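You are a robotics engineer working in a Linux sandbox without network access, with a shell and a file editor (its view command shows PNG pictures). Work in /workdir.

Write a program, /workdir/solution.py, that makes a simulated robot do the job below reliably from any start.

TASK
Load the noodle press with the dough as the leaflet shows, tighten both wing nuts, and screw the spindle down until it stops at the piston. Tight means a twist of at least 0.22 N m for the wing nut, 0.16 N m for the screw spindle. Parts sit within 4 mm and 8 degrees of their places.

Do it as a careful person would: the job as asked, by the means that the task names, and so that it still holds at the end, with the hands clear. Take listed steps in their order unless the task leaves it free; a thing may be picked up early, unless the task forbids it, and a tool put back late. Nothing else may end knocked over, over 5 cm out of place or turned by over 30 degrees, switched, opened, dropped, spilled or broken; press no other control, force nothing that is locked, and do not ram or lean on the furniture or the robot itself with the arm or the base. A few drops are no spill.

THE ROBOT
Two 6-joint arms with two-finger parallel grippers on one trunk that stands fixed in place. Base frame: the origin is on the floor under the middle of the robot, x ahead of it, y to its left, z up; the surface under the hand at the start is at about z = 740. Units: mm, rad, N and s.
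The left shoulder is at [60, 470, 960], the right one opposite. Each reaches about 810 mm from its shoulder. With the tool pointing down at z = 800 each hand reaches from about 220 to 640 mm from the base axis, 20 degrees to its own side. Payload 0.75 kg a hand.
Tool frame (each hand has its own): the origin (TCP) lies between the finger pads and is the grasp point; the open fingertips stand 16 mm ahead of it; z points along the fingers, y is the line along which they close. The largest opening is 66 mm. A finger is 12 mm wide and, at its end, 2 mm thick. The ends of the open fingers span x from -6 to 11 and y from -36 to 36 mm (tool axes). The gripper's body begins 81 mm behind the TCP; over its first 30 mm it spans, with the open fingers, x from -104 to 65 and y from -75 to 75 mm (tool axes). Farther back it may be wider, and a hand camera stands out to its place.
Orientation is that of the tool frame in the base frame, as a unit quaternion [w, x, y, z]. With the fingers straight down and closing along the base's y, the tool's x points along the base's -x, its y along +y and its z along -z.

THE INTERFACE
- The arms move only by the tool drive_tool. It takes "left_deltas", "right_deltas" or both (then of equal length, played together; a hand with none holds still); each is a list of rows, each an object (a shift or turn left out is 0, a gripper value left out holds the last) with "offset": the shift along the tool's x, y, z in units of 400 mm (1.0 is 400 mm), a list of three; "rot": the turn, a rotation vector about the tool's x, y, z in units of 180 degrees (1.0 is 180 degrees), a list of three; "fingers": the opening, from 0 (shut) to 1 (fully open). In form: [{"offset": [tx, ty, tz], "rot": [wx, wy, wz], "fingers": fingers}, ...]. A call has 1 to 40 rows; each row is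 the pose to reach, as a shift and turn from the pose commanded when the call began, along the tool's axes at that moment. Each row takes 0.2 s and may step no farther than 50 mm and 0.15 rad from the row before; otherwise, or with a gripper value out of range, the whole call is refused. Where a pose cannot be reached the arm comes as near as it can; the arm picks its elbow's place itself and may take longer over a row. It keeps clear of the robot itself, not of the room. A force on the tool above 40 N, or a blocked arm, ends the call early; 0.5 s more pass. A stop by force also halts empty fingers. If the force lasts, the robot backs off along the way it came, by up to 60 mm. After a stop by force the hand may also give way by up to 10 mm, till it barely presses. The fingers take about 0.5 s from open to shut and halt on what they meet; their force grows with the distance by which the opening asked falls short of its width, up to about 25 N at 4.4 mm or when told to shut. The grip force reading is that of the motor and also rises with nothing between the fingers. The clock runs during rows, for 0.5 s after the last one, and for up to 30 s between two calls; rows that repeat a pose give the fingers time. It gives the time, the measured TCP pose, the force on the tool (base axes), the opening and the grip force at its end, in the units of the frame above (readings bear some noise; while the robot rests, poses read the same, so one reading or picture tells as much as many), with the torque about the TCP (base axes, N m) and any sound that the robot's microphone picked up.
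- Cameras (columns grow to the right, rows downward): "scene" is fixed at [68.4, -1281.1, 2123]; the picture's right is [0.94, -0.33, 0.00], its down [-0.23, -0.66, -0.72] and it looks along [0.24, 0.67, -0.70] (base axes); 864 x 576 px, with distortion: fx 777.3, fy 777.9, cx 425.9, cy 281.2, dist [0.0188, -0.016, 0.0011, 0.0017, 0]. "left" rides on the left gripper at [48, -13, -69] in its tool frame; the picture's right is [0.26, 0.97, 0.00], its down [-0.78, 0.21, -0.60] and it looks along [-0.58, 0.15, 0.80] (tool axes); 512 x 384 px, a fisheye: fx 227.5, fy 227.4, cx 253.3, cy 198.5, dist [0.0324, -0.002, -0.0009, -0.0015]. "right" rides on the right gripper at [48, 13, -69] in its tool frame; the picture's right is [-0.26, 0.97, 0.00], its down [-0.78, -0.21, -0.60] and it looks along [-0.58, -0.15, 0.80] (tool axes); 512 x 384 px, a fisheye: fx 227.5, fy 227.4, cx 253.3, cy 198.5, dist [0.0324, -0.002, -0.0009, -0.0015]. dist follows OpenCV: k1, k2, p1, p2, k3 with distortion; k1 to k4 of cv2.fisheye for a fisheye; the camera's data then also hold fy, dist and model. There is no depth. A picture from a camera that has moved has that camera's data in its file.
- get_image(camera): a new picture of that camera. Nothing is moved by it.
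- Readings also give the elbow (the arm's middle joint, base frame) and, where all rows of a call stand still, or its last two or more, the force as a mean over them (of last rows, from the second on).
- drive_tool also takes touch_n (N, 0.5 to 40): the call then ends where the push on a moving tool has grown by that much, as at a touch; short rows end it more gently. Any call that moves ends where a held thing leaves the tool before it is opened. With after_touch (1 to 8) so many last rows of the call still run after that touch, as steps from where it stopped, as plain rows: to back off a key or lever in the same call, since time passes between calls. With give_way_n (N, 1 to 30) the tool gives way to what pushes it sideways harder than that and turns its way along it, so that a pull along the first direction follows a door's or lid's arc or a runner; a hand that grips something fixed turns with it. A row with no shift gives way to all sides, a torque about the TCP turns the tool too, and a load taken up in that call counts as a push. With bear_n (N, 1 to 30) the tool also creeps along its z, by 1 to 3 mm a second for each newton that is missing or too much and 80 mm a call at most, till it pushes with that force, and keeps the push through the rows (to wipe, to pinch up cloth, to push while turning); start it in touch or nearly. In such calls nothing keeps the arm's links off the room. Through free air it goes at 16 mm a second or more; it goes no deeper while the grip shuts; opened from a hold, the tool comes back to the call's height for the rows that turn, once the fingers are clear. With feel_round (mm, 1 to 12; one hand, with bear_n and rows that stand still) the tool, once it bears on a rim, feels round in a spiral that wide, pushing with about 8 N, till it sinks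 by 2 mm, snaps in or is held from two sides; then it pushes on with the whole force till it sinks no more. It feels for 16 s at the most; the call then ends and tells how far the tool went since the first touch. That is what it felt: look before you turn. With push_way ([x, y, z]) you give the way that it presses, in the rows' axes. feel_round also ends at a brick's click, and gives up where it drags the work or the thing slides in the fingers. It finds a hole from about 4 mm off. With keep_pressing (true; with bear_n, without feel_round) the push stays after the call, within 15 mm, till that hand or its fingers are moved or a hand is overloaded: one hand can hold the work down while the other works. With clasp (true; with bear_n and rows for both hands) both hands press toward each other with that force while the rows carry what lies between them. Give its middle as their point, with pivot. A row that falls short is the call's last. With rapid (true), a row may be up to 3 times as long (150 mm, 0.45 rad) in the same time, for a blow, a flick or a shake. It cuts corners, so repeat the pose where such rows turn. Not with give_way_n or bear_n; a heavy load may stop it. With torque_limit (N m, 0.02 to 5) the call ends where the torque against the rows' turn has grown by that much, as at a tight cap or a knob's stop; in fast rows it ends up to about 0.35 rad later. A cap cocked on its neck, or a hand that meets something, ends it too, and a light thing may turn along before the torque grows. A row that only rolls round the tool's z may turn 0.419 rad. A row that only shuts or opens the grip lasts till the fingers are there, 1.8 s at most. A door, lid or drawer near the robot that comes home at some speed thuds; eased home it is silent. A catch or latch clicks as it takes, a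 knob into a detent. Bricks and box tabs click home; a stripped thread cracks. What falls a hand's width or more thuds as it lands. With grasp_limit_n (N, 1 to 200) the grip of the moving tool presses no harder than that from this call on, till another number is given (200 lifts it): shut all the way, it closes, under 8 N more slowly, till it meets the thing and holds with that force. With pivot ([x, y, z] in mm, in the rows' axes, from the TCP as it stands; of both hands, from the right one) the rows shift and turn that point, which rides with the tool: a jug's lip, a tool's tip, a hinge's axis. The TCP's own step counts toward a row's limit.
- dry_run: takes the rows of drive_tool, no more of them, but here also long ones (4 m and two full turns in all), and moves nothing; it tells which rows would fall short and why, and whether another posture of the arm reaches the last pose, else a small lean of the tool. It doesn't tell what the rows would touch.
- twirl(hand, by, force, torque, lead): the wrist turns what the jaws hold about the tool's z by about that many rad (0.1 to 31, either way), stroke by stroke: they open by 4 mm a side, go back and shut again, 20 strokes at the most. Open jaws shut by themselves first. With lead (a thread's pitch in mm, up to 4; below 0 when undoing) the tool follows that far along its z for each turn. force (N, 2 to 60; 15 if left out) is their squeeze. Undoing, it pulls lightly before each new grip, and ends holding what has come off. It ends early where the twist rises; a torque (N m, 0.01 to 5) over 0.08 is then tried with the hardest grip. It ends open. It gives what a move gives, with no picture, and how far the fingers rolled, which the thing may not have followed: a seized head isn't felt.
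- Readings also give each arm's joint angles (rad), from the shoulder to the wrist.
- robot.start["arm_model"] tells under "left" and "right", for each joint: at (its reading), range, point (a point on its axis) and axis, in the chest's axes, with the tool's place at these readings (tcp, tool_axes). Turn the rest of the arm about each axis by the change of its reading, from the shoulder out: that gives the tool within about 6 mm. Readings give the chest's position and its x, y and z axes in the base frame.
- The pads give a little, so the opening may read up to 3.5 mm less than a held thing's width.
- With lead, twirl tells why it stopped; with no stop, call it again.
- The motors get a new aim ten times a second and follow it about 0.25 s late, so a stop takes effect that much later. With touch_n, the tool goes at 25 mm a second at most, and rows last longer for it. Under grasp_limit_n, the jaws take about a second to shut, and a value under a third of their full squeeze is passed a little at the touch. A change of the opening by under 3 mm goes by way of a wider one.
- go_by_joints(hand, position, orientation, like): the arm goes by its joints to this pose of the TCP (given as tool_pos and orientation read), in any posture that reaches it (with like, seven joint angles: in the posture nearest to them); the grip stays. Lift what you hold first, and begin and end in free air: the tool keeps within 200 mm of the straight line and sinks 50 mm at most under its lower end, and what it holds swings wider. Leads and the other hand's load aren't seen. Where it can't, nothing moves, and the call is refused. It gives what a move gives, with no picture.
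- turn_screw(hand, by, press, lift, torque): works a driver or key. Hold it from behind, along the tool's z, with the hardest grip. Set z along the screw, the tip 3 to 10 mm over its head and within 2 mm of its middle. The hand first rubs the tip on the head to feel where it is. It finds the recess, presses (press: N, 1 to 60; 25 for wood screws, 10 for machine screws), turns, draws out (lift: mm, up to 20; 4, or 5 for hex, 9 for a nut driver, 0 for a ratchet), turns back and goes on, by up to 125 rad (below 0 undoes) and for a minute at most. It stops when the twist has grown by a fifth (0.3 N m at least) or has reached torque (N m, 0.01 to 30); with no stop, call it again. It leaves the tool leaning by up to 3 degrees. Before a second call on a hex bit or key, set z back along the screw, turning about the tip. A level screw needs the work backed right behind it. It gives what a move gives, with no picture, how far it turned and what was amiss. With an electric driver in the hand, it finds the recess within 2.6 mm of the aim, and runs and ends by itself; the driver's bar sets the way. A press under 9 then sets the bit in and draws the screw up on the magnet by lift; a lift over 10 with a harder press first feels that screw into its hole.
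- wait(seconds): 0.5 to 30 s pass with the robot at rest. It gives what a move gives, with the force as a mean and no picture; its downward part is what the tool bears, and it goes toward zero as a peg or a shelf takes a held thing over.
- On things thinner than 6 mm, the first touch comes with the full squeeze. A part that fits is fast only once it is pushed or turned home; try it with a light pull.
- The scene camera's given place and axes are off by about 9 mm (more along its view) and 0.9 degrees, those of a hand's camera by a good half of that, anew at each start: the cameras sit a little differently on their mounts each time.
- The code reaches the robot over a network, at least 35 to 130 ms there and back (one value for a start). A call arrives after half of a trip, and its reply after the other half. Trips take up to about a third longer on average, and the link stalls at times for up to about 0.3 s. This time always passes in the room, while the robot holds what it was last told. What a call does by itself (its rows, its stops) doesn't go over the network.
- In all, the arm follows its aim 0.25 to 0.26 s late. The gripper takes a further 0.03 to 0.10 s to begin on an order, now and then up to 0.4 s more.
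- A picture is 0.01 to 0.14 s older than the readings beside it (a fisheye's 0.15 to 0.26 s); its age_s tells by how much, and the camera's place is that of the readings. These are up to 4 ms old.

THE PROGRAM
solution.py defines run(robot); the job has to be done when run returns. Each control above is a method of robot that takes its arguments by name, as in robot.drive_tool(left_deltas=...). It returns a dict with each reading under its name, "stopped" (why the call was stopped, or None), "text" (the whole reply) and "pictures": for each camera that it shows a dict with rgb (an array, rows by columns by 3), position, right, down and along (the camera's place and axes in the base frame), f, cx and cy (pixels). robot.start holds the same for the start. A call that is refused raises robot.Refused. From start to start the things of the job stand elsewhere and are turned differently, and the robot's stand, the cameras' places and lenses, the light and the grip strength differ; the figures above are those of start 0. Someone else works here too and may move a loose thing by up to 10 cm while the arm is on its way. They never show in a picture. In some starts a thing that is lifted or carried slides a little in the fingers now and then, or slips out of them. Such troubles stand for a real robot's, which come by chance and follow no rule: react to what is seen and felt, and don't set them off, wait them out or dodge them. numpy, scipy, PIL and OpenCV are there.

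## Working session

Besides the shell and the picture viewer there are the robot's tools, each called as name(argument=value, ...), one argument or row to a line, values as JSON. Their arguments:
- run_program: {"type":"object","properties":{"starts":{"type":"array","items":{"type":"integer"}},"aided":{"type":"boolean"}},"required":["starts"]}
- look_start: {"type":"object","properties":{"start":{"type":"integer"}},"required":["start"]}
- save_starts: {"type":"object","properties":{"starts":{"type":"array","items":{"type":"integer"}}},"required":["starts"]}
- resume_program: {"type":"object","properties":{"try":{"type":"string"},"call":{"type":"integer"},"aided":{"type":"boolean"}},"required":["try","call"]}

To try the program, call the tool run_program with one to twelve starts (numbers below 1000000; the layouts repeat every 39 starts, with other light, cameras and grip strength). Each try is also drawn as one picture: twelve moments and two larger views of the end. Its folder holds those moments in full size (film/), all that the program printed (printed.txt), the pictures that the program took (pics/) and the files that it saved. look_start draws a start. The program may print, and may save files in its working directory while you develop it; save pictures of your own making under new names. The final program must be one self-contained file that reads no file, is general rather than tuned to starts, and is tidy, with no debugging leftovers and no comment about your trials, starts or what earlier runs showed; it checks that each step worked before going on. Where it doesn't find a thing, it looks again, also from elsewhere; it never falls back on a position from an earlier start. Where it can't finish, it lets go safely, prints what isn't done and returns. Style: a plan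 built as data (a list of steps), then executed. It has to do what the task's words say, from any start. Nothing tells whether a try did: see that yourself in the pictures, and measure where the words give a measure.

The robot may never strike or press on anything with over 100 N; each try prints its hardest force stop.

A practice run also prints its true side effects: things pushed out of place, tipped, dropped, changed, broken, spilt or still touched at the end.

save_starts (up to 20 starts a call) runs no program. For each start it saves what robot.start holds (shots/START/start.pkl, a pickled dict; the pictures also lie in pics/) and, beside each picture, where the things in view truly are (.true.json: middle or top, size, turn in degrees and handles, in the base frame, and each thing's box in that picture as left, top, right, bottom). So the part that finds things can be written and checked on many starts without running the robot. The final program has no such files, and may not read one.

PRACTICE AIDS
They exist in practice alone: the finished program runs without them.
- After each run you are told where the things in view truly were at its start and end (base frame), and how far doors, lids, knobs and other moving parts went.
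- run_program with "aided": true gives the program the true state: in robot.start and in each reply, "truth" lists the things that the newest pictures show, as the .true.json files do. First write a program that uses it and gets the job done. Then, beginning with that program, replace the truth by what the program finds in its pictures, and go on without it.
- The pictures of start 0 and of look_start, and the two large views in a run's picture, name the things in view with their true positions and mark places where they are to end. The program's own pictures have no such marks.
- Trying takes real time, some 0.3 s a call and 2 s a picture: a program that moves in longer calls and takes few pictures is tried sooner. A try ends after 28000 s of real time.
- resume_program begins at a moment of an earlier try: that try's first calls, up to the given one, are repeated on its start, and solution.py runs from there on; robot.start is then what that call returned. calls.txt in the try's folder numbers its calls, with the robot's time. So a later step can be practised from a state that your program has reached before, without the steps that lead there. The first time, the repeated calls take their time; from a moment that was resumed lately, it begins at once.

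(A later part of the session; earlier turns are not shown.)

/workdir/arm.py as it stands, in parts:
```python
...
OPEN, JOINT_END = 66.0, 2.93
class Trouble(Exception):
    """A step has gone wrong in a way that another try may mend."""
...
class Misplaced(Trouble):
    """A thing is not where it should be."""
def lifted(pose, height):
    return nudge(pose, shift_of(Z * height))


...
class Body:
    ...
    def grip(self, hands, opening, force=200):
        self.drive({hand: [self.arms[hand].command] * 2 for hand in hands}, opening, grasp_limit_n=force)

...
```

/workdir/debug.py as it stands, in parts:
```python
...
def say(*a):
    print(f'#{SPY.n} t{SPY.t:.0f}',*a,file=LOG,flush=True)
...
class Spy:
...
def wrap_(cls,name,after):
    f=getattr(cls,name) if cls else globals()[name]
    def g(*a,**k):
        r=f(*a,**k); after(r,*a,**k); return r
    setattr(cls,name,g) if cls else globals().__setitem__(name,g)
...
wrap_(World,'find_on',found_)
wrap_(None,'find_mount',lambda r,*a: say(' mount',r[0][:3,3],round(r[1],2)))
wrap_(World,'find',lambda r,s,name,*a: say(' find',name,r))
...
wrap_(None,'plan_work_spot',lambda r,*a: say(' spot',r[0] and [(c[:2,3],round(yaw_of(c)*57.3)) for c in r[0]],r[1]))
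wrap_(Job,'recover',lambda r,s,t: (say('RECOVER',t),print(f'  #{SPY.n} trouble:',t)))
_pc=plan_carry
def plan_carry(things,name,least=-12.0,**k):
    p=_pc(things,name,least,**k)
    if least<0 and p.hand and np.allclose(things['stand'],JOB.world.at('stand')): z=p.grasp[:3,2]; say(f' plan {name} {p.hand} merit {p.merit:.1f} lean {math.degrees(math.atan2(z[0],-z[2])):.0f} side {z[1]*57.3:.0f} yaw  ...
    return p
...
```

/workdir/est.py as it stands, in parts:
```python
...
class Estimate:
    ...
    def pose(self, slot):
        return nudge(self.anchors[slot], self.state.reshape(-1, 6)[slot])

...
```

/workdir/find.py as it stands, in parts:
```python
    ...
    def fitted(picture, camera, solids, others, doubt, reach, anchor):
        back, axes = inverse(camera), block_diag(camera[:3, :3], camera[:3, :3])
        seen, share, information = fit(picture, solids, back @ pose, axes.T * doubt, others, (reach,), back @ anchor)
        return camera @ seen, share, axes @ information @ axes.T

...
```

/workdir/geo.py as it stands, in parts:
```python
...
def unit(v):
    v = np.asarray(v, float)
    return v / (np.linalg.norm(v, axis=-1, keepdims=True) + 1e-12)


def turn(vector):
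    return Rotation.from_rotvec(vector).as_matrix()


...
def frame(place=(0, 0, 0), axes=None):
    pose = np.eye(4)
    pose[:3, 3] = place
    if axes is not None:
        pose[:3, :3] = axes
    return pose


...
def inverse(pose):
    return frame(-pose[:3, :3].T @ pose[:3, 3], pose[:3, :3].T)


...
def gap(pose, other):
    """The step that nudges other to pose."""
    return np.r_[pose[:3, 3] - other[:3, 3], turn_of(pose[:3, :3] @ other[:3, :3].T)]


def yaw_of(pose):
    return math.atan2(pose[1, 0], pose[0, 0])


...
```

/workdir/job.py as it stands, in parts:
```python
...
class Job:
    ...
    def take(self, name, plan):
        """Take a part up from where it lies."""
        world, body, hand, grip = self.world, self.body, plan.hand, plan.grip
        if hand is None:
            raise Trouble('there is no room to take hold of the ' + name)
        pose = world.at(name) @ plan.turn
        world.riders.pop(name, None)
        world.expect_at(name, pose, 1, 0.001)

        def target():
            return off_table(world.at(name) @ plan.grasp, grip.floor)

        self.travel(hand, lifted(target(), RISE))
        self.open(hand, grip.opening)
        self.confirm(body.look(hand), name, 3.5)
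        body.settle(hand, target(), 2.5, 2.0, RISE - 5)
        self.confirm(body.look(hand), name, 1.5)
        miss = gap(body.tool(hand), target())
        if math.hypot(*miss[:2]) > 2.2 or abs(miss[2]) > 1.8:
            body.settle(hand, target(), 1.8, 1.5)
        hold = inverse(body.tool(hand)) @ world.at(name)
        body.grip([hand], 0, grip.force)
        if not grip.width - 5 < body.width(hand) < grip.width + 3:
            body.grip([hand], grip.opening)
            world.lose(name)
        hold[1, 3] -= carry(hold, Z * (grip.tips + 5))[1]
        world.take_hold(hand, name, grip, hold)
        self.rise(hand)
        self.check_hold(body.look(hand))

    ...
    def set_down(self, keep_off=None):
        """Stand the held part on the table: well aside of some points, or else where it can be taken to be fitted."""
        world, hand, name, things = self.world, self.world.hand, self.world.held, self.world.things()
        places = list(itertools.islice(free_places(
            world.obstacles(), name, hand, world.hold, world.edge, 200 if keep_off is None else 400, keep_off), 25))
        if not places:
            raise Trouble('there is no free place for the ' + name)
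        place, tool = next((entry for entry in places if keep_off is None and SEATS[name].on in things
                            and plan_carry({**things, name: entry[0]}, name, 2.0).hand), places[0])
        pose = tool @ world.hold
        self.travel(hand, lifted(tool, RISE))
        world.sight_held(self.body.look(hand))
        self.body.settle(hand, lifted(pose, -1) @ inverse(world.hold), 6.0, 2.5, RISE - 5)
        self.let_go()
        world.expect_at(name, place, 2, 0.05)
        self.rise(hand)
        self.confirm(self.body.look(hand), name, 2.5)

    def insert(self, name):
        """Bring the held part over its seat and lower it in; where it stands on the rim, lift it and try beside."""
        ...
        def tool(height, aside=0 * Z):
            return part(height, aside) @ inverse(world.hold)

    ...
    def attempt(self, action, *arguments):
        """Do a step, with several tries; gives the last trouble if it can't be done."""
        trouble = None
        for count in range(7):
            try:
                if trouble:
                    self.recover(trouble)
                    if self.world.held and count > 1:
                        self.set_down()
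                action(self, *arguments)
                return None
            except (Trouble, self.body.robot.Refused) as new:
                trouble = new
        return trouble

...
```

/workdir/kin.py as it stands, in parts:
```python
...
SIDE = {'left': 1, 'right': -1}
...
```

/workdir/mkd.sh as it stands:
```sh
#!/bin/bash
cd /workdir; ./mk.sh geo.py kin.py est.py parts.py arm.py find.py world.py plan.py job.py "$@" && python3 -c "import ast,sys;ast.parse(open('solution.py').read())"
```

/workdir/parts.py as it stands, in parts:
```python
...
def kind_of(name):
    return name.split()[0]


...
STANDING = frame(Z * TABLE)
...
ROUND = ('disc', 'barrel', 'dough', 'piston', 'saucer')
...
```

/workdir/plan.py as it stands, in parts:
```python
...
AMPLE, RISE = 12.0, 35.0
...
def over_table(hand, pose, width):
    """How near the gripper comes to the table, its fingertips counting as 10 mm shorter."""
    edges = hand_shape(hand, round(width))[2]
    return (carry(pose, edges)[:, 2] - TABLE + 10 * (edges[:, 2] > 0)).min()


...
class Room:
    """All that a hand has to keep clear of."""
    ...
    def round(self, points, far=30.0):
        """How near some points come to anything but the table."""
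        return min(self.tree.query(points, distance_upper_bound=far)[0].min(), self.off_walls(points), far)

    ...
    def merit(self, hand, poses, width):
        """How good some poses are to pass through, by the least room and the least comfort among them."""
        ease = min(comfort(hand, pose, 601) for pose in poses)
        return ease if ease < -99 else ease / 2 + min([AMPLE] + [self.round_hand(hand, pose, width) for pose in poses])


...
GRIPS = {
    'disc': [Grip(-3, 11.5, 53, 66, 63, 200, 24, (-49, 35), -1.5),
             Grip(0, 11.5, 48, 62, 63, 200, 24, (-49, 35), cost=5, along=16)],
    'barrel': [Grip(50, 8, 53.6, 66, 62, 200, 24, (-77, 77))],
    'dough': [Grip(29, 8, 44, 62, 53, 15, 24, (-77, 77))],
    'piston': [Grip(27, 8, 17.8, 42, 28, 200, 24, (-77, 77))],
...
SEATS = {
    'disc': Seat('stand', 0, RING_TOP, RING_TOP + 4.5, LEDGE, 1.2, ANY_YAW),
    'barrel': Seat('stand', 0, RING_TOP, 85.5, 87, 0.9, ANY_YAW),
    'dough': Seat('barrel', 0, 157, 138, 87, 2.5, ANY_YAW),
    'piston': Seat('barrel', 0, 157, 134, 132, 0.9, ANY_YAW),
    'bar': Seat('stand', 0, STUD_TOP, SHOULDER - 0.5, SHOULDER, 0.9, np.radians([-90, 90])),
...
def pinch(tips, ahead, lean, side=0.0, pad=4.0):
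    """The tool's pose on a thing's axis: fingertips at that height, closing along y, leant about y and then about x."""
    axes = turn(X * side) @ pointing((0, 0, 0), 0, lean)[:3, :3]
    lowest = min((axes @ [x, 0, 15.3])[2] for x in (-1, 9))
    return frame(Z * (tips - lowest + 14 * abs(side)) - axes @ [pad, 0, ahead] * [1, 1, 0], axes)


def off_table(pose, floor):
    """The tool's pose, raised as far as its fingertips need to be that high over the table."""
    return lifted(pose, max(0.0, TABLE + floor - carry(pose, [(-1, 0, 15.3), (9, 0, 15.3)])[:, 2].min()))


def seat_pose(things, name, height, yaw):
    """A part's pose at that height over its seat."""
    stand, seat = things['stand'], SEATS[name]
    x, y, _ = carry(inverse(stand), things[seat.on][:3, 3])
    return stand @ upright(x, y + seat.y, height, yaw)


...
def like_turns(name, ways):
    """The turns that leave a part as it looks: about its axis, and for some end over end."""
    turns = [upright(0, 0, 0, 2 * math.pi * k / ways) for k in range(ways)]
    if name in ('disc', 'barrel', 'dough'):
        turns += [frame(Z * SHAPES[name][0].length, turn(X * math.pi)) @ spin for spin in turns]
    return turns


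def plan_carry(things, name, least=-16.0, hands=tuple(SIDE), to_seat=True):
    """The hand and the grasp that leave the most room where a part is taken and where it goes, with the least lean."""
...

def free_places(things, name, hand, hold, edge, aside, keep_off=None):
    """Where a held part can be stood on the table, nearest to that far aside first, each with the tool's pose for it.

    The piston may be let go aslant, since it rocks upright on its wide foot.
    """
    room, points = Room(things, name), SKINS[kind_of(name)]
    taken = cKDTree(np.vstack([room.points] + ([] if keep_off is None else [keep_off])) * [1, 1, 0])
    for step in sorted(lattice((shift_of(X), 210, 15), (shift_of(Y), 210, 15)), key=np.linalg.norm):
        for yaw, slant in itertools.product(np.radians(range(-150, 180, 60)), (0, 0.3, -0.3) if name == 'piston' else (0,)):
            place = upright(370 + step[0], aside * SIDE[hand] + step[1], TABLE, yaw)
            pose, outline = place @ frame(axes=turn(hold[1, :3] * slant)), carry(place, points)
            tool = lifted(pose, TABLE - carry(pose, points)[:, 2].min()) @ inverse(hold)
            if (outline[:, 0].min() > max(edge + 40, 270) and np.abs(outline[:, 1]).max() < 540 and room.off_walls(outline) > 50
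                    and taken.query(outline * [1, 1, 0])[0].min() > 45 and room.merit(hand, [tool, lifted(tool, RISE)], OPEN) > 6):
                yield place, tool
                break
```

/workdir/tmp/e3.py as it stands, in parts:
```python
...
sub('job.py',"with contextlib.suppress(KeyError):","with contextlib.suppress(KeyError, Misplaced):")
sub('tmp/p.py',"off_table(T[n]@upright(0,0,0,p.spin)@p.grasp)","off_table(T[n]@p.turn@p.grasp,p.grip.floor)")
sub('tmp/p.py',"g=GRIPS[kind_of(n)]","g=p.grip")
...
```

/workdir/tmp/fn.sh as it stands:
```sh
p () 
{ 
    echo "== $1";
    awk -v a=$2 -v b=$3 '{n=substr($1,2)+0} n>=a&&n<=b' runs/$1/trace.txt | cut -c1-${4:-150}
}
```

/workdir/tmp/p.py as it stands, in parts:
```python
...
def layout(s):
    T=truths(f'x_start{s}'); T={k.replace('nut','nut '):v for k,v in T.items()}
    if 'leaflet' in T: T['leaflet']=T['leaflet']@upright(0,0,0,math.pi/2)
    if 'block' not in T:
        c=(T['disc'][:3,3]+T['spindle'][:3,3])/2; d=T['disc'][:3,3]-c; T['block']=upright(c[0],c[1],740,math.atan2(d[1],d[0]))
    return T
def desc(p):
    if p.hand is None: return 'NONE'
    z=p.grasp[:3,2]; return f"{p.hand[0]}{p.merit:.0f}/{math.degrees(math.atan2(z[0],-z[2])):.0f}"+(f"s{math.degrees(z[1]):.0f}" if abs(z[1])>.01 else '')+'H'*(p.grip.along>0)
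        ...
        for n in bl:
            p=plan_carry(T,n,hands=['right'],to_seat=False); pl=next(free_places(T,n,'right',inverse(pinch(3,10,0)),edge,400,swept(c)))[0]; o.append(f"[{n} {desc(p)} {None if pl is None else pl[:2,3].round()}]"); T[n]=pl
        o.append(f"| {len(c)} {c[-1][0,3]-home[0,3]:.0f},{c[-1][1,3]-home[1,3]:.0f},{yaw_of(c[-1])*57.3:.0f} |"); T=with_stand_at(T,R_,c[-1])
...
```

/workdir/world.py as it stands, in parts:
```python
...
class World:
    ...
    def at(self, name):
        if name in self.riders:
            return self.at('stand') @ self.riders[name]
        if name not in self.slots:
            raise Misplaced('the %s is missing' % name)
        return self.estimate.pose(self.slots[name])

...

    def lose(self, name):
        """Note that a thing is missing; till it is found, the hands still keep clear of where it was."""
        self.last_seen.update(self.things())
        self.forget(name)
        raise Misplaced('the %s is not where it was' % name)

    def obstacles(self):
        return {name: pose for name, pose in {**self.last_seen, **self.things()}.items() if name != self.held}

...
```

```bash
cd /workdir; ls bak; cat > tmp/b12.py <<'E'
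import sys; sys.path.insert(0,'/workdir'); sys.path.insert(0,'/workdir/tmp')
from p import *
for s in (12,29,33,3,14,32):
    T=layout(s)
    for n in ['disc','barrel','dough','piston']: T[n]=seat_pose(T,n,SEATS[n].rest,0)
    print(s,'bar',T['bar'][:3,3],round(yaw_of(T['bar'])*57.3),'stand',T['stand'][:2,3], [desc(plan_carry(T,'bar',hands=[h],to_seat=False)) for h in SIDE])
    room=Room(T,'bar'); g=GRIPS['bar'][0]
    for lean in (-49,-28,-14,0,14,28,49):
        grasp=pinch(g.tips,g.ahead,math.radians(lean))
        print('  ',lean,[round(room.merit('right',[T['bar']@l@grasp,lifted(T['bar']@l@grasp,RISE)],g.opening),1) for l in like_turns('bar',2)], round(over_table('right',STANDING@grasp,OPEN),1))
E
python3 tmp/b12.py
```

```text
arm.py
debug.py
dev.py
drop.py
dv.py
est.py
exp.py
find.py
geo.py
job.py
kin.py
lib0.py
models.py
mont.py
off.py
parts.py
plan.py
proto.py
scatter.py
solution.py
world.py
12 bar [ 621. -164.  740.] 112 stand [520.  70.] ['NONE', 'NONE']
   -49 [-999.0, -999.0] -8.9
   -28 [-999.0, -999.0] 12.0
   -14 [-999.0, -999.0] 12.0
   0 [-999.0, -999.0] 12.0
   14 [-999.0, -999.0] 12.0
   28 [-999.0, -999.0] 12.0
   49 [-999.0, -999.0] 12.0
29 bar [ 657. -239.  740.] -90 stand [570.  20.] ['NONE', 'NONE']
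   -49 [-999.0, -999.0] -8.9
   -28 [-999.0, -999.0] 12.0
   -14 [-999.0, -999.0] 12.0
   0 [-999.0, -999.0] 12.0
   14 [-999.0, -999.0] 12.0
   28 [-999.0, -999.0] 12.0
   49 [-999.0, -999.0] 12.0
33 bar [ 600. -175.  740.] -49 stand [520.  20.] ['NONE', 'NONE']
   -49 [-999.0, -999.0] -8.9
   -28 [-999.0, -999.0] 12.0
   -14 [-999.0, -999.0] 12.0
   0 [-999.0, -999.0] 12.0
   14 [-999.0, -999.0] 12.0
   28 [-999.0, -999.0] 12.0
   49 [-999.0, -999.0] 12.0
3 bar [ 424. -135.  740.] -98 stand [520.  70.] ['NONE', 'r6/0']
   -49 [np.float64(-12.9), -999.0] -8.9
   -28 [np.float64(11.6), np.float64(4.6)] 12.0
   -14 [np.float64(11.7), np.float64(11.9)] 12.0
   0 [np.float64(11.8), np.float64(11.9)] 12.0
   14 [np.float64(11.7), np.float64(11.8)] 12.0
   28 [np.float64(11.2), np.float64(11.5)] 12.0
   49 [-999.0, np.float64(11.1)] 12.0
14 bar [296. -57. 740.] -78 stand [470.  20.] ['l6/0', 'r6/0']
   -49 [np.float64(-9.5), -999.0] -8.9
   -28 [np.float64(11.5), np.float64(8.8)] 12.0
   -14 [np.float64(11.7), np.float64(11.9)] 12.0
   0 [np.float64(11.8), np.float64(11.9)] 12.0
   14 [np.float64(11.7), np.float64(11.8)] 12.0
   28 [np.float64(10.1), np.float64(11.5)] 12.0
   49 [-999.0, np.float64(11.1)] 12.0
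32 bar [ 507. -153.  740.] 124 stand [520. 120.] ['NONE', 'r6/0']
   -49 [-999.0, np.float64(-11.2)] -8.9
   -28 [np.float64(11.7), np.float64(11.7)] 12.0
   -14 [np.float64(11.8), np.float64(11.8)] 12.0
   0 [np.float64(11.8), np.float64(11.8)] 12.0
   14 [np.float64(11.7), np.float64(11.7)] 12.0
   28 [np.float64(11.6), np.float64(11.6)] 12.0
   49 [np.float64(10.0), -999.0] 12.0
```

```bash
cd /workdir; diff bak/plan.py plan.py; for r in $(ls runs | grep -E "start(12|29|33|51|68|72)$"); do echo $r; grep -h -E "plan bar|spot" runs/$r/trace.txt 2>/dev/null; done
```

```text
26a27,32
> def over_table(hand, pose, width):
>     """How near the gripper comes to the table, its fingertips counting as 10 mm shorter."""
>     edges = hand_shape(hand, round(width))[2]
>     return (carry(pose, edges)[:, 2] - TABLE + 10 * (edges[:, 2] > 0)).min()
> 
> 
58,60c64,65
<         outer = carry(pose, edges)
<         return min(depths.min(initial=25.0), self.off_walls(outer), self.round(np.linspace(wrist, elbow, 8), 70.0) - 42,
<                    (outer[:, 2] - TABLE + 10 * (edges[:, 2] > 0)).min())
---
>         return min(depths.min(initial=25.0), self.off_walls(carry(pose, edges)), over_table(hand, pose, width),
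>                    self.round(np.linspace(wrist, elbow, 8), 70.0) - 42)
121c126
< def viewpoints(room, hand, place, distance=160.0):
---
> def viewpoints(room, hand, place, distance, best_lean):
125c130,131
<         for lean, back in itertools.product(np.arange(0.2, 1.0, 0.1), (distance, distance + 60, distance + 120)):
---
>         leans = sorted(np.arange(0.2, 1.0, 0.1), key=lambda lean: abs(lean - best_lean))
>         for lean, back in itertools.product(leans, (distance, distance + 60, distance + 120)):
135,136c141,143
< Grip = namedtuple('Grip', 'tips ahead width opening release force ways leans floor crosswise along sides',
<                   defaults=((-63, 63), 1.0, False, 0, (0,)))
---
> # Heights are those of the fingertips over a part's foot; cost is how much less a grip is liked.
> Grip = namedtuple('Grip', 'tips ahead width opening release force ways leans floor cost along crosswise sides',
>                   defaults=((-63, 63), 1.0, 0, 0, False, (0,)))
138,141c145,149
<     'disc': [Grip(-3, 11.5, 53, 66, 63, 200, 24, (-49, 35))],
<     'barrel': [Grip(50, 8, 53.6, 66, 62, 200, 24)],
<     'dough': [Grip(29, 8, 44, 62, 53, 15, 24)],
<     'piston': [Grip(27, 8, 17.8, 42, 28, 200, 24)],
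---
>     'disc': [Grip(-3, 11.5, 53, 66, 63, 200, 24, (-49, 35), -1.5),
>              Grip(0, 11.5, 48, 62, 63, 200, 24, (-49, 35), cost=5, along=16)],
>     'barrel': [Grip(50, 8, 53.6, 66, 62, 200, 24, (-77, 77))],
>     'dough': [Grip(29, 8, 44, 62, 53, 15, 24, (-77, 77))],
>     'piston': [Grip(27, 8, 17.8, 42, 28, 200, 24, (-77, 77))],
143,150c151,153
<     'nut': [Grip(3, 10, 17.7, 40, 34, 200, 2)],
<     'spindle': [Grip(68, 6, 18, 44, 34, 200, 2), Grip(72, 6, 12.8, 40, 30, 200, 2, along=26, sides=range(-18, 19, 6))],
< }
< FALLEN_GRIPS = {
<     'disc': [GRIPS['disc'][0]._replace(floor=-1.5)],
<     **{kind: [GRIPS[kind][0]._replace(leans=(-77, 77))] for kind in ('barrel', 'dough', 'piston')},
<     'nut': [Grip(9, 10, 39, 56, 52, 15, 2, (-77, 77), 0.0, True)],
<     'spindle': [Grip(33, 8, 12, 34, 28, 200, 2, (-77, 77), 1.0, True)],
---
>     'nut': [Grip(3, 10, 17.7, 40, 34, 200, 2), Grip(9, 10, 39, 56, 52, 15, 2, (-77, 77), 0.0, 9, crosswise=True)],
>     'spindle': [Grip(68, 6, 18, 44, 34, 200, 2), Grip(72, 6, 12.8, 40, 30, 200, 2, cost=6.5, along=26, sides=range(-18, 19, 6)),
>                 Grip(33, 8, 12, 34, 28, 200, 2, (-77, 77), cost=14, crosswise=True)],
195,196c198,199
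< def like_turns(name, ways, fallen):
<     """The turns that leave a part as it looks: about its axis, and end over end for a fallen barrel or roll."""
---
> def like_turns(name, ways):
>     """The turns that leave a part as it looks: about its axis, and for some end over end."""
198c201
<     if fallen and name in ('barrel', 'dough'):
---
>     if name in ('disc', 'barrel', 'dough'):
203c206
< def plan_carry(things, name, least=-12.0, hands=tuple(SIDE), to_seat=True):
---
> def plan_carry(things, name, least=-16.0, hands=tuple(SIDE), to_seat=True):
205,209c208,211
<     fallen, room, best = has_fallen(name, things[name]), Room(things, name), Carry(least)
<     options = [(abs(lean) / 12 + 1.5 * (lean > 10) + abs(side) / 2.5 + grip.along / 4, math.radians(lean), math.radians(side), grip)
<                for grip in (FALLEN_GRIPS if fallen else GRIPS)[kind_of(name)]
<                for lean in range(grip.leans[0], grip.leans[1] + 1, 7) for side in grip.sides]
<     for (cost, lean, side, grip), hand in itertools.product(sorted(options), hands):
---
>     room, best = Room(things, name), Carry(least)
>     options = [(grip.cost + abs(lean) / 12 + 1.5 * (lean > 10) + abs(side) / 2.5, math.radians(lean), math.radians(side), grip)
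>                for grip in GRIPS[kind_of(name)] for lean in range(grip.leans[0], grip.leans[1] + 1, 7) for side in grip.sides]
>     for (cost, lean, side, grip), hand in itertools.product(sorted(options, key=lambda option: option[0]), hands):
212c214
<         turns = like_turns(name, grip.ways, fallen)
---
>         turns = like_turns(name, grip.ways)
216c218
<                            if pose[2, 2] < -0.3 and abs(pose[2, 1]) < 0.25 + 0.15 * grip.crosswise else -999 for pose in takes])
---
>                            if pose[2, 2] < -0.3 and abs(pose[2, 1]) < 0.5 else -999 for pose in takes])
218,220c220,225
<             merit, yaw = plan_put(room, things, name, hand, grip, inverse(grasp)) if to_seat else (AMPLE, 0.0)
<             roll = joints_for(hand, seat_pose(things, name, SEATS[name].entry, yaw) @ grasp)[5] if to_seat else 0.0
<             k = np.argmax(merits - [0.5 * abs(joints_for(hand, pose)[5] - roll) + 20 * fallen * abs(pose[2, 1]) for pose in takes])
---
>             if to_seat:
>                 merit, yaw = plan_put(room, things, name, hand, grip, inverse(grasp))
>                 roll = joints_for(hand, seat_pose(things, name, SEATS[name].entry, yaw) @ grasp)[5]
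>             else:
>                 merit, yaw, roll = min(over_table(hand, STANDING @ grasp, OPEN), AMPLE + 6) - 6, 0.0, 0.0
>             k = np.argmax(merits - [0.5 * abs(joints_for(hand, pose)[5] - roll) + 20 * abs(pose[2, 1]) for pose in takes])
029_start29
034_start51
#49 t109  plan barrel left merit 9.7 lean -14 side 0 yaw 110
#107 t209  spot [(array([522.9,  72.4]), 0), (array([382.9, -87.6]), 0)] ['bar']
#107 t209  plan bar right merit 3.5 lean 0 side 12 yaw 0
#139 t272  plan bar right merit 11.9 lean 0 side 0 yaw 90
034_start68
#49 t110  plan barrel left merit 4.6 lean 63 side 0 yaw 0
#104 t199  spot [(array([570.7,  20.4]), 0), (array([ 430.7, -139.6]), 0)] ['nut 2']
#136 t264  plan bar right merit 5.3 lean -21 side 6 yaw -90
035_start68
#71 t152  plan barrel left merit 4.6 lean 63 side 0 yaw 0
#134 t258  spot [(array([571.9,  21.4]), 0), (array([ 411.9, -118.6]), 0)] ['nut 2']
#169 t318  plan bar right merit 5.2 lean -21 side 6 yaw -90
036_start72
#52 t108  plan barrel left merit 6.0 lean -21 side 0 yaw 110
#110 t207  spot [(array([518.9,  21.7]), 0), (array([398.9, -98.3]), 14)] []
#130 t242  plan bar right merit 7.1 lean 0 side -6 yaw 90
```

```bash
cd /workdir; cat kin.py; sed -n 1,75p geo.py
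```

```text
from geo import *


# ---------------------------------------------------------------- arms

SIDE = {'left': 1, 'right': -1}
UPPER, FORE, WRIST, CROOK = math.hypot(300, 60), 300.0, 200.0, math.atan2(60, 300)
DOWNWARD = np.diag([-1.0, 1.0, -1.0])


def shoulder(hand):
    return np.array([60.0, 470.0 * SIDE[hand], 960.0])


def about_y(angle):
    c, s = math.cos(angle), math.sin(angle)
    return np.array([[c, 0, s], [0, 1, 0], [-s, 0, c]])


def about_z(angle):
    c, s = math.cos(angle), math.sin(angle)
    return np.array([[c, -s, 0], [s, c, 0], [0, 0, 1]])


def chain(hand, q):
    """The tool's pose at six joint angles, and a point on each joint's axis with that axis."""
    side, base = SIDE[hand], shoulder(hand)
    swing = about_z(-side * q[0])
    elbow = base + UPPER * (swing @ about_y(q[1] + CROOK))[:, 2]
    fore = swing @ about_y(q[1] + q[2])
    wrist = elbow + FORE * fore[:, 2]
    rolled = fore @ about_z(-side * q[3])
    tool = rolled @ about_y(q[4]) @ about_z(-side * q[5])
    points = np.array([base, base, elbow, wrist, wrist, wrist])
    axes = np.array([-side * Z, swing[:, 1], swing[:, 1], -side * fore[:, 2], rolled[:, 1], -side * tool[:, 2]])
    return frame(wrist + WRIST * tool[:, 2], tool), points, axes


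def joints_for(hand, pose):
    """The joint angles that reach the pose with the elbow up and the wrist unflipped, or come nearest to it."""
    side = SIDE[hand]
    reach = pose[:3, 3] - WRIST * pose[:3, 2] - shoulder(hand)
    span = np.linalg.norm(reach)
    heading, slope = math.atan2(reach[1], reach[0]), math.acos(reach[2] / span)
    span = min(max(span, 60.0), UPPER + FORE - 0.5)
    upper = slope - math.acos((UPPER ** 2 + span ** 2 - FORE ** 2) / (2 * UPPER * span))
    fore = upper + math.acos((span ** 2 - UPPER ** 2 - FORE ** 2) / (2 * UPPER * FORE))
    rest = (about_z(heading) @ about_y(fore)).T @ pose[:3, :3]
    return np.array([-side * heading, upper - CROOK, fore - upper + CROOK, -side * math.atan2(rest[1, 2], rest[0, 2]),
                     math.acos(np.clip(rest[2, 2], -1, 1)), -side * math.atan2(rest[2, 1], -rest[2, 0])])


def stretch(hand, pose):
    return np.linalg.norm(pose[:3, 3] - WRIST * pose[:3, 2] - shoulder(hand))


def bearing(hand, place):
    way = np.asarray(place)[:2] - shoulder(hand)[:2]
    return math.atan2(way[1], way[0])


def pointing(place, yaw, lean=0.0, toward=None):
    """Fingers down with the tool's -x along yaw, then leant so that they point toward that heading."""
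    toward = yaw if toward is None else toward
    return frame(place, turn(lean * np.array([math.sin(toward), -math.cos(toward), 0])) @ about_z(yaw) @ DOWNWARD)


def read_pose(reply, hand):
    w, x, y, z = reply[hand + '_orientation']
    return frame(reply[hand + '_tool_pos'], Rotation.from_quat([x, y, z, w]).as_matrix())


def read_joints(reply, hand):
    return np.array(reply[hand + '_joint angles'])[[0, 1, 3, 4, 5, 6]]
import contextlib
import functools
import itertools
import math
from collections import namedtuple

import numpy as np
import cv2
from scipy.linalg import block_diag
from scipy.spatial.transform import Rotation
from scipy.spatial import ConvexHull, cKDTree
from scipy.ndimage import map_coordinates

X, Y, Z = np.eye(3)
TABLE = 740.0


# ---------------------------------------------------------------- poses

def unit(v):
    v = np.asarray(v, float)
    return v / (np.linalg.norm(v, axis=-1, keepdims=True) + 1e-12)


def turn(vector):
    return Rotation.from_rotvec(vector).as_matrix()


def turn_of(matrix):
    return Rotation.from_matrix(matrix[:3, :3]).as_rotvec()


def frame(place=(0, 0, 0), axes=None):
    pose = np.eye(4)
    pose[:3, 3] = place
    if axes is not None:
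        pose[:3, :3] = axes
    return pose


def upright(x, y, z, yaw=0.0):
    return frame((x, y, z), turn(Z * yaw))


def inverse(pose):
    return frame(-pose[:3, :3].T @ pose[:3, 3], pose[:3, :3].T)


def carry(pose, points):
    return np.asarray(points, float) @ pose[:3, :3].T + pose[:3, 3]


def nudge(pose, step):
    """The pose shifted by step[:3] and turned about its origin by step[3:], in the outer axes."""
    return frame(pose[:3, 3] + step[:3], turn(step[3:]) @ pose[:3, :3])


def gap(pose, other):
    """The step that nudges other to pose."""
    return np.r_[pose[:3, 3] - other[:3, 3], turn_of(pose[:3, :3] @ other[:3, :3].T)]


def yaw_of(pose):
    return math.atan2(pose[1, 0], pose[0, 0])


def tilt_of(pose):
    return math.acos(np.clip(pose[2, 2], -1.0, 1.0))


def wrap(angle, period=2 * math.pi):
    return (angle + period / 2) % period - period / 2


def across(axis):
```

```bash
cd /workdir; . tmp/fn.sh; p 034_start51 107 160 170 | grep -v alight; p 036_start72 130 160 170; p 035_start68 169 200 170
```

```text
== 034_start51
#107 t209   sight stand p40 0.66 [522.9  72.4] 0.3 d [0.1 0.1] 
#107 t209   rider piston p40 0.58 0.43 0.56  d [-0.2 -0.1  0.8  0.1 -0.   0. ] [ -0.2  -0.7 132.8] tilt 0.2 TRUE [520.0, 69.0] z132.0 yaw-136.0 tilt0
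#107 t209 STEP 5 slide the press within reach for screwing
#107 t209  spot [(array([522.9,  72.4]), 0), (array([382.9, -87.6]), 0)] ['bar']
#107 t209  plan bar right merit 3.5 lean 0 side 12 yaw 0
#111 t224   sight bar p41 0.81 [ 624.9 -159.8] -67.9 d [-0.5  1.8] TRUE [621.0, -165.0] z0.0 yaw112.0 tilt0
#113 t227   sight bar p42 0.77 [ 624.9 -160. ] -67.9 d [-0.1 -0.2] TRUE [621.0, -165.0] z0.0 yaw112.0 tilt0
#114 t228   grip [(24.2, 29.0)] F [[-3.5, -1.3, 4.5]]
#116 t230   held bar p43 0.54 0.58 0.75 MOVED d [ 0.1  0.4 -2.  -7.   0.6 -0.4]  tilt 5.6 TRUE [617.0, -166.0] z22.0 yaw112.0 tilt9
#118 t234   held bar p44 0.63 0.66 0.63  d [-0.2 -0.2  0.1 -0.1 -0.1  0. ]  tilt 0.4 TRUE [361.0, -403.0] z32.0 yaw89.0 tilt3
#122 t240   sight bar p45 0.76 [ 369.3 -400.2] -90.3 d [-0.7 -0.2] TRUE [362.0, -403.0] z0.0 yaw89.0 tilt0
#126 t250   sight stand p46 0.74 [522.6  71.8] 0.2 d [-0.3 -0.6] 
#129 t257   sight stand p47 0.78 [522.   73.2] 0.6 d [-0.7  1.4] 
#131 t260   grip [(13.7, 29.0), (13.6, 29.2)] F [[1.3, 0.6, 2.8], [-8.2, -6.1, 2.2]]
#138 t272   sight stand p48 0.74 [381.1 -86. ] -2.2 d [-0.3  0.6] 
#139 t272   sight stand p49 0.76 [381.6 -86.4] -1.7 d [ 0.4 -0.3] 
#139 t272 STEP 6 lay the bridge bar on the posts
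#139 t272  plan bar right merit 11.9 lean 0 side 0 yaw 90
#143 t284   sight bar p50 0.75 [ 368.5 -400.8] 89.6 d [-0.2 -0. ] TRUE [362.0, -403.0] z0.0 yaw89.0 tilt0
#145 t287   sight bar p51 0.74 [ 368.5 -401. ] 89.6 d [ 0.  -0.2] TRUE [362.0, -403.0] z0.0 yaw89.0 tilt0
#146 t289   grip [(23.6, 28.9)] F [[1.2, -1.4, 3.6]]
#148 t290   held bar p52 0.71 0.69 0.69  d [-0.4 -0.2 -0.9  0.  -0.  -0.1]  tilt 1.0 TRUE [359.0, -404.0] z32.0 yaw89.0 tilt1
#150 t295   held bar p53 0.72 0.72 0.72  d [-0.3 -0.2 -0.7 -0.  -0.1 -0.2]  tilt 0.4 TRUE [378.0, -89.0] z230.0 yaw88.0 tilt0
#150 t295   sight stand p53 0.72 [381.3 -87. ] -1.9 d [-0.5 -0.4] 
#152 t298   held bar p54 0.72 0.72 0.72  d [-0.4 -0.2 -0.8 -0.  -0.1 -0.1]  tilt 0.6 TRUE [377.0, -89.0] z210.0 yaw88.0 tilt0
#152 t298   sight stand p54 0.70 [381.2 -87.2] -1.9 d [-0.1 -0.2] 
#154 t301   held bar p55 0.72 0.72 0.72  d [-0.3 -0.2 -0.9 -0.1 -0.1 -0.1]  tilt 0.4 TRUE [377.0, -89.0] z200.0 yaw88.0 tilt0
#158 t306   sight stand p56 0.64 [381.6 -87.2] -2.0 d [0.4 0. ] 
#158 t306   rider bar p56 0.7 0.76 0.76  d [-0.7  0.1 -0.5 -0.1  0.   0.1] [ -0.7   0.1 180.5] tilt 0.1 TRUE [377.0, -89.0] z181.0 yaw88.0 tilt0
#158 t306 STEP 7 set the first wing nut on its stud
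#158 t306  plan nut 1 right merit 10.5 lean -14 side 0 yaw -90
== 036_start72
#130 t242   sight stand p46 0.77 [400.  -97.4] 10.5 d [3.6 0. ] 
#130 t242 STEP 7 lay the bridge bar on the posts
#130 t242  plan bar right merit 7.1 lean 0 side -6 yaw 90
#134 t256   sight bar p47 0.68 [ 603.2 -169.9] 131.6 d [2.3 0.5] TRUE [600.0, -175.0] z0.0 yaw-49.0 tilt0
#135 t260   alight hop30 [-1.1  0.5  0.2  0.2  0.   0.1] F [-0.9, -1.3, 5.1]
#136 t260   sight bar p48 0.64 [ 603.6 -170.1] 131.5 d [ 0.4 -0.1] TRUE [600.0, -175.0] z0.0 yaw-49.0 tilt0
#137 t261   grip [(24.8, 32.8)] F [[-10.0, -6.2, 3.9]]
#139 t263   held bar p49 0.64 0.63 0.63  d [-0.  -0.2 -0.3  0.2 -0.2 -0.6]  tilt 0.8 TRUE [597.0, -177.0] z25.0 yaw-48.0 tilt0
#141 t267   held bar p50 0.54 0.59 0.57  d [-0.  -0.3 -0.2  0.2 -0.3 -0.8]  tilt 1.1 TRUE [397.0, -99.0] z229.0 yaw-79.0 tilt0
#141 t267   sight stand p50 0.71 [398.5 -97.1] 10.9 d [-1.9 -0.1] 
#142 t270   alight hop10 [-0.3 -0.9 -5.9 -0.7  0.5 -0. ] F [2.6, 3.6, -3.4]
#143 t270   held bar p51 0.53 0.59 0.59  d [ 0.  -0.3 -0.2  0.3 -0.3 -0.8]  tilt 0.9 TRUE [396.0, -101.0] z212.0 yaw-79.0 tilt1
#143 t270   sight stand p51 0.73 [398.3 -97.4] 11.1 d [-0.2 -0.2] 
#144 t273   alight hop15 [ 0.   0.3 -2.1  0.   0.1 -0.3] F [1.8, 0.7, -1.6]
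#145 t273   held bar p52 0.58 0.62 0.57  d [-0.  -0.4 -0.3  0.2 -0.4 -0.9]  tilt 0.2 TRUE [397.0, -100.0] z200.0 yaw-79.0 tilt1
#149 t280   sight stand p53 0.67 [398.2 -97. ] 10.9 d [-0.1  0.4] 
#149 t280   rider bar p53 0.62 0.71 0.7 MOVED d [ 0.6 -0.4 -2.   0.8 -3.5  0.4] [  0.6  -0.4 179. ] tilt 3.4 TRUE [397.0, -100.0] z181.0 yaw-79.0 tilt0
#149 t280 STEP 8 set the first wing nut on its stud
#149 t280  plan nut 1 right merit 10.8 lean 0 side 0 yaw -90
#151 t288   sight nut 1 p54 0.64 [ 417.7 -303. ] -115.8 d [ 0.6 -2. ] TRUE [416.0, -305.0] z0.0 yaw-116.0 tilt0
#152 t291   alight hop30 [ 0.1 -2.  -0.1  0.   0.  -0.4] F [-0.5, 0.0, 2.6]
#153 t291   sight nut 1 p55 0.66 [ 417.5 -303.3] -116.1 d [-0.1 -0.3] TRUE [416.0, -305.0] z0.0 yaw-116.0 tilt0
#154 t292   grip [(17.2, 33.3)] F [[0.8, 0.1, 4.2]]
#156 t294   held nut 1 p56 0.66 0.7 0.61  d [-0.2 -0.7 -0.7  0.1 -0.1  0. ]  tilt 0.2 TRUE [417.0, -306.0] z36.0 yaw-116.0 tilt0
#158 t298   held nut 1 p57 0.66 0.68 0.67  d [ 0.5 -0.5  0.8  0.   0.   0. ]  tilt 0.1 TRUE [386.0, -41.0] z233.0 yaw-50.0 tilt0
#158 t298   sight stand p57 0.75 [398.7 -96.3] 11.1 d [0.5 0.6] 
#159 t300   alight hop10 [-0.9  0.1  1.8  0.3 -0.1 -0.1] F [8.2, 9.6, 1.2]
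#160 t300   held nut 1 p58 0.63 0.66 0.61  d [ 0.5 -0.5  0.7 -0.   0.1  0. ]  tilt 0.1 TRUE [386.0, -41.0] z219.0 yaw-50.0 tilt0
#160 t300   sight stand p58 0.76 [398.8 -96.7] 11.0 d [ 0.1 -0.4] 
== 035_start68
#169 t318   sight stand p56 0.81 [ 411.7 -118.1] -1.9 d [ 2.1 -3.4] 
#169 t318 STEP 7 lay the bridge bar on the posts
#169 t318  plan bar right merit 5.2 lean -21 side 6 yaw -90
#173 t329   sight bar p57 0.76 [ 658.9 -237.9] -90.4 d [ 0.3 -0.4] TRUE [657.0, -239.0] z0.0 yaw-90.0 tilt0
#174 t332   alight hop30 [-1.3  3.1  2.2  0.1 -0.2  0.3] F [3.2, -0.7, 6.7]
#175 t334 TEXT right hand out of reach, approached as far as the arm can: row 5 (row 5: joint 2 at its end (1 is at the shoulder); short by 4.0 mm and 0.0 rad)
#175 t334   alight hop10 [-1.8  2.5  2.2  0.3  0.  -0.2] F [4.2, -0.1, 5.6]
#176 t336   alight hop10 [-3.3  0.9  1.8 -0.1  0.3  0.3] F [7.6, 1.1, 7.2]
#177 t338   alight hop10 [-3.9 -0.7  1.9 -0.2  0.5  0.1] F [0.9, -1.0, 3.4]
#178 t340   alight hop10 [-3.8 -1.4  1.8 -0.3  0.7 -0.2] F [-7.9, -3.4, 5.8]
#179 t342   alight hop10 [-2.8 -1.5  2.  -0.3  0.6 -0.5] F [-5.2, -2.2, 4.8]
#180 t342   sight bar p58 0.70 [ 659.2 -238.1] -90.4 d [ 0.3 -0.2] TRUE [657.0, -239.0] z0.0 yaw-90.0 tilt0
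#181 t344   alight hop10 [-3.5 -1.7  1.6 -0.5  0.7 -0.4] F [-7.9, -2.3, 5.6]
#182 t346   alight hop10 [-3.4 -1.   1.5  0.1  0.6 -0.2] F [-2.4, -1.4, 6.5]
#183 t348   alight hop10 [-3.  -2.4  1.5 -0.2  0.4 -0.1] F [-1.5, -1.5, 6.5]
#184 t350   alight hop10 [-3.6 -2.8  1.5 -0.2  0.5 -0.5] F [-6.6, -2.0, 5.1]
#185 t352   alight hop10 [-3.  -2.4  1.7 -0.3  0.7 -0.1] F [-2.3, -2.2, 5.0]
#186 t354   alight hop10 [-3.5 -1.5  1.4 -0.   0.8 -0.2] F [2.8, -0.9, 6.8]
#187 t356   grip [(25.7, 33.1)] F [[-2.9, -1.3, 4.9]]
#189 t357   held bar p59 0.66 0.65 0.67  d [ 0.3 -0.2 -0.8 -0.3 -0.1  0.7]  tilt 1.7 TRUE [650.0, -240.0] z21.0 yaw-91.0 tilt1
#192 t362   held bar p60 0.65 0.66 0.64  d [ 0.2 -0.2 -0.8 -0.3 -0.3  0.7]  tilt 1.1 TRUE [454.0, -123.0] z245.0 yaw-92.0 tilt1
#192 t362   sight stand p60 0.69 [ 410.6 -116. ] -1.6 d [-1.2  1.6] 
#194 t366   alight hop10 [ 0.4 -2.2 -4.4 -0.5  0.5  0. ] F [0.3, 0.2, -1.5]
#195 t366   held bar p61 0.69 0.7 0.7  d [ 0.2 -0.2 -0.7 -0.2 -0.4  0.7]  tilt 0.8 TRUE [409.0, -120.0] z213.0 yaw-92.0 tilt0
#195 t366   sight stand p61 0.82 [ 410.6 -116.4] -1.6 d [-0.  -0.4] 
#196 t369   alight hop15 [-0.8  0.1 -3.  -0.4  0.2  0.1] F [0.1, -0.3, -0.8]
#197 t369   held bar p62 0.69 0.7 0.67  d [ 0.2 -0.2 -0.7 -0.2 -0.7  0.8]  tilt 0.6 TRUE [408.0, -118.0] z199.0 yaw-92.0 tilt0
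```

```bash
cd /workdir; cat > tmp/e1.py <<'E'
import sys; sys.path.insert(0,'tmp'); from sub import sub
sub('plan.py','''# Heights are those of the fingertips over a part's foot; cost is how much less a grip is liked.
Grip = namedtuple('Grip', 'tips ahead width opening release force ways leans floor cost along crosswise sides',
                  defaults=((-63, 63), 1.0, 0, 0, False, (0,)))''',
'''# Heights are those of the fingertips over a part's foot; cost is how much less a grip is liked;
# askew is the most by which the pads leave a part leaning toward one of them, in degrees.
Grip = namedtuple('Grip', 'tips ahead width opening release force ways leans floor cost along crosswise askew',
                  defaults=((-63, 63), 1.0, 0, 0, False, 5))''')
sub('plan.py','along=26, sides=range(-18, 19, 6))','along=26, askew=18)')
sub('plan.py','''               for grip in GRIPS[kind_of(name)] for lean in range(grip.leans[0], grip.leans[1] + 1, 7) for side in grip.sides]
''','''               for grip in GRIPS[kind_of(name)] for lean in range(grip.leans[0], grip.leans[1] + 1, 7)
               for side in range(-18, 19, 6) if abs(side) <= grip.askew or not (to_seat or name in ROUND)]
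''')
sub('plan.py','''def off_table(pose, floor):''','''def squared(hold, grip):
    """A hold after the pads have turned the part as nearly square to them as they do."""
    askew, pads = math.asin(hold[1, 2]), frame((4, 0, grip.ahead))
    excess = askew - np.clip(askew, *np.radians([-grip.askew, grip.askew]))
    return pads @ frame(axes=turn(unit(np.cross(Y, hold[:3, 2])) * excess)) @ inverse(pads) @ hold


def off_table(pose, floor):''')
sub('plan.py','''def free_places(things, name, hand, hold, edge, aside, keep_off=None):
    """Where a held part can be stood on the table, nearest to that far aside first, each with the tool's pose for it.

    The piston may be let go aslant, since it rocks upright on its wide foot.
    """
''','''def free_places(things, name, hand, hold, slant, edge, aside, keep_off=None):
    """Where a held part can be stood on the table with that slant, nearest to that far aside first, each with the tool's pose."""
''')
sub('plan.py','''        for yaw, slant in itertools.product(np.radians(range(-150, 180, 60)), (0, 0.3, -0.3) if name == 'piston' else (0,)):
''','''        for yaw in np.radians(range(-150, 180, 60)):
''')
sub('job.py','''        """Stand the held part on the table: well aside of some points, or else where it can be taken to be fitted."""
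        world, hand, name, things = self.world, self.world.hand, self.world.held, self.world.things()
        places = list(itertools.islice(free_places(
            world.obstacles(), name, hand, world.hold, world.edge, 200 if keep_off is None else 400, keep_off), 25))
        if not places:
            raise Trouble('there is no free place for the ' + name)
''','''        """Stand the held part on the table: well aside of some points, or else where it can be taken to be fitted.

        Where the hold doesn't allow that, it is let go aslant, touching the table.
        """
        world, hand, name, things = self.world, self.world.hand, self.world.held, self.world.things()
        for slant in (0, 0.3, -0.3, 0.8, -0.8):
            if places := list(itertools.islice(free_places(world.obstacles(), name, hand, world.hold, slant, world.edge,
                                                           200 if keep_off is None else 400, keep_off), 25)):
                break
        else:
            raise Trouble('there is no free place for the ' + name)
''')
sub('job.py','''        if hand is None:
            raise Trouble('there is no room to take hold of the ' + name)
''','''        if hand is None:
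            world.lose(name, 'lies where no hand can take hold of it')
''')
sub('job.py','''        hold = inverse(body.tool(hand)) @ world.at(name)
''','''        hold = squared(inverse(body.tool(hand)) @ world.at(name), grip)
''')
sub('world.py','''    def lose(self, name):
        """Note that a thing is missing; till it is found, the hands still keep clear of where it was."""
''','''    def lose(self, name, why='is not where it was'):
        """Note that a thing has to be looked for anew; till it is found, the hands still keep clear of where it was."""
''')
sub('world.py',"""raise Misplaced('the %s is not where it was' % name)""","""raise Misplaced('the %s %s' % (name, why))""")
sub('tmp/p.py',"inverse(pinch(3,10,0)),edge","inverse(pinch(3,10,0)),0,edge")
E
python3 tmp/e1.py; python3 - <<'E'
import sys; sys.path.insert(0,'/workdir')
from plan import *
g=GRIPS['bar'][0]
for lean in (0,-0.4):
  for side in (12,-12,3):
    h=inverse(pinch(2,11,lean,math.radians(side))); s=squared(h,g); print(lean,side,np.degrees(math.asin(h[1,2])).round(1),np.degrees(math.asin(s[1,2])).round(1),gap(s,h).round(2))
E
export OMP_NUM_THREADS=1; (python3 tmp/p.py 12 33 3 > tmp/pa.txt &); python3 tmp/p.py 29 32 14; sleep 3; cat tmp/pa.txt
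```

```text
0 12 12.0 5.0 [ 0.    1.1   0.16 -0.12  0.    0.  ]
0 -12 -12.0 -5.0 [ 0.   -1.1   0.16  0.12  0.    0.  ]
0 3 3.0 3.0 [0. 0. 0. 0. 0. 0.]
-0.4 12 12.0 5.0 [-0.08  1.29  0.18 -0.11 -0.   -0.05]
-0.4 -12 -12.0 -5.0 [-0.08 -1.29  0.18  0.11 -0.    0.05]
-0.4 3 3.0 3.0 [0. 0. 0. 0. 0. 0.]
29 l3/-49(45,18) l5/63(33,5) l7/-42(11,3) r6/-49(16,0) [nut 1 r7/0 [ 400. -400.]] [bar r-3/-7s12 [ 460. -460.]] | 2 -140,-160,0 | r12/0(16,0) r11/0(15,15) r12/0(13,0) l6/-56(17,-0)  t 4 9 1
32 l4/7(28,95) l11/7(13,16) l10/7(11,8) l10/-14(11,6) [bar r6/0 [ 370. -400.]] | 2 -60,-260,14 | r12/0(14,2) r7/21(16,3) r12/0(12,1) l6/-63(18,1)  t 3 2 1
14 l4/-49(41,34) l7/-21(13,28) l9/-14(13,8) r8/-28(12,7) [bar r6/0 [ 340. -430.]] | 2 -120,-100,0 | r12/0(21,1) r11/0(14,15) r12/0(15,2) l7/28(16,0)  t 3 5 0
12 l4/-49(44,37) l10/-14(13,12) l9/-14(10,20) l9/-21(12,17) [bar r-3/-7s12 [ 370. -400.]] | 2 -140,-160,0 | r12/0(16,0) r11/-7(11,0) r11/-7(23,7) l8/-35(17,-0)  t 3 2 1
33 l4/-49(46,32) l6/-21(14,55) l8/-35(10,6) l8/-35(13,16) [bar r2/0s-6 [ 340. -400.]] | 2 -80,-140,14 | r12/0(14,2) r10/7(14,3) r12/0(31,1) l7/-56(16,1)  t 3 1 1
3 l4/-49(40,3) l10/-14(12,32) l9/-14(13,11) l9/-28(44,5) [bar r6/0 [ 400. -400.]] | 2 -140,-160,0 | r12/0(16,0) r11/-7(17,8) r12/0(12,0) l8/-42(45,0)  t 3 1 1
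```

```bash
cd /workdir; cat > tmp/e2.py <<'E'
import sys; sys.path.insert(0,'tmp'); from sub import sub
sub('job.py',"except (Trouble, self.body.robot.Refused) as new:","except Exception as new:")
sub('debug.py',"""wrap_(Job,'recover',lambda r,s,t: (say('RECOVER',t),print(f'  #{SPY.n} trouble:',t)))""",
"""_rec=Job.recover
def rec_(s,t):
    say('RECOVER',t); print(f'  #{SPY.n} trouble:',t)
    if not isinstance(t,Trouble): print(''.join(traceback.format_exception(type(t),t,t.__traceback__))[-700:])
    _rec(s,t)
Job.recover=rec_""")
sub('debug.py',"def plan_carry(things,name,least=-12.0,**k):","def plan_carry(things,name,least=-16.0,**k):")
sub('debug.py',"say(' mount',r[0][:3,3],round(r[1],2))","say(' mount',inverse(r[0])[:3,3],round(r[1],2))")
E
python3 tmp/e2.py; ./mkd.sh debug.py; echo '{"last":15}' > cfg.json
```

```text
(no output)
```

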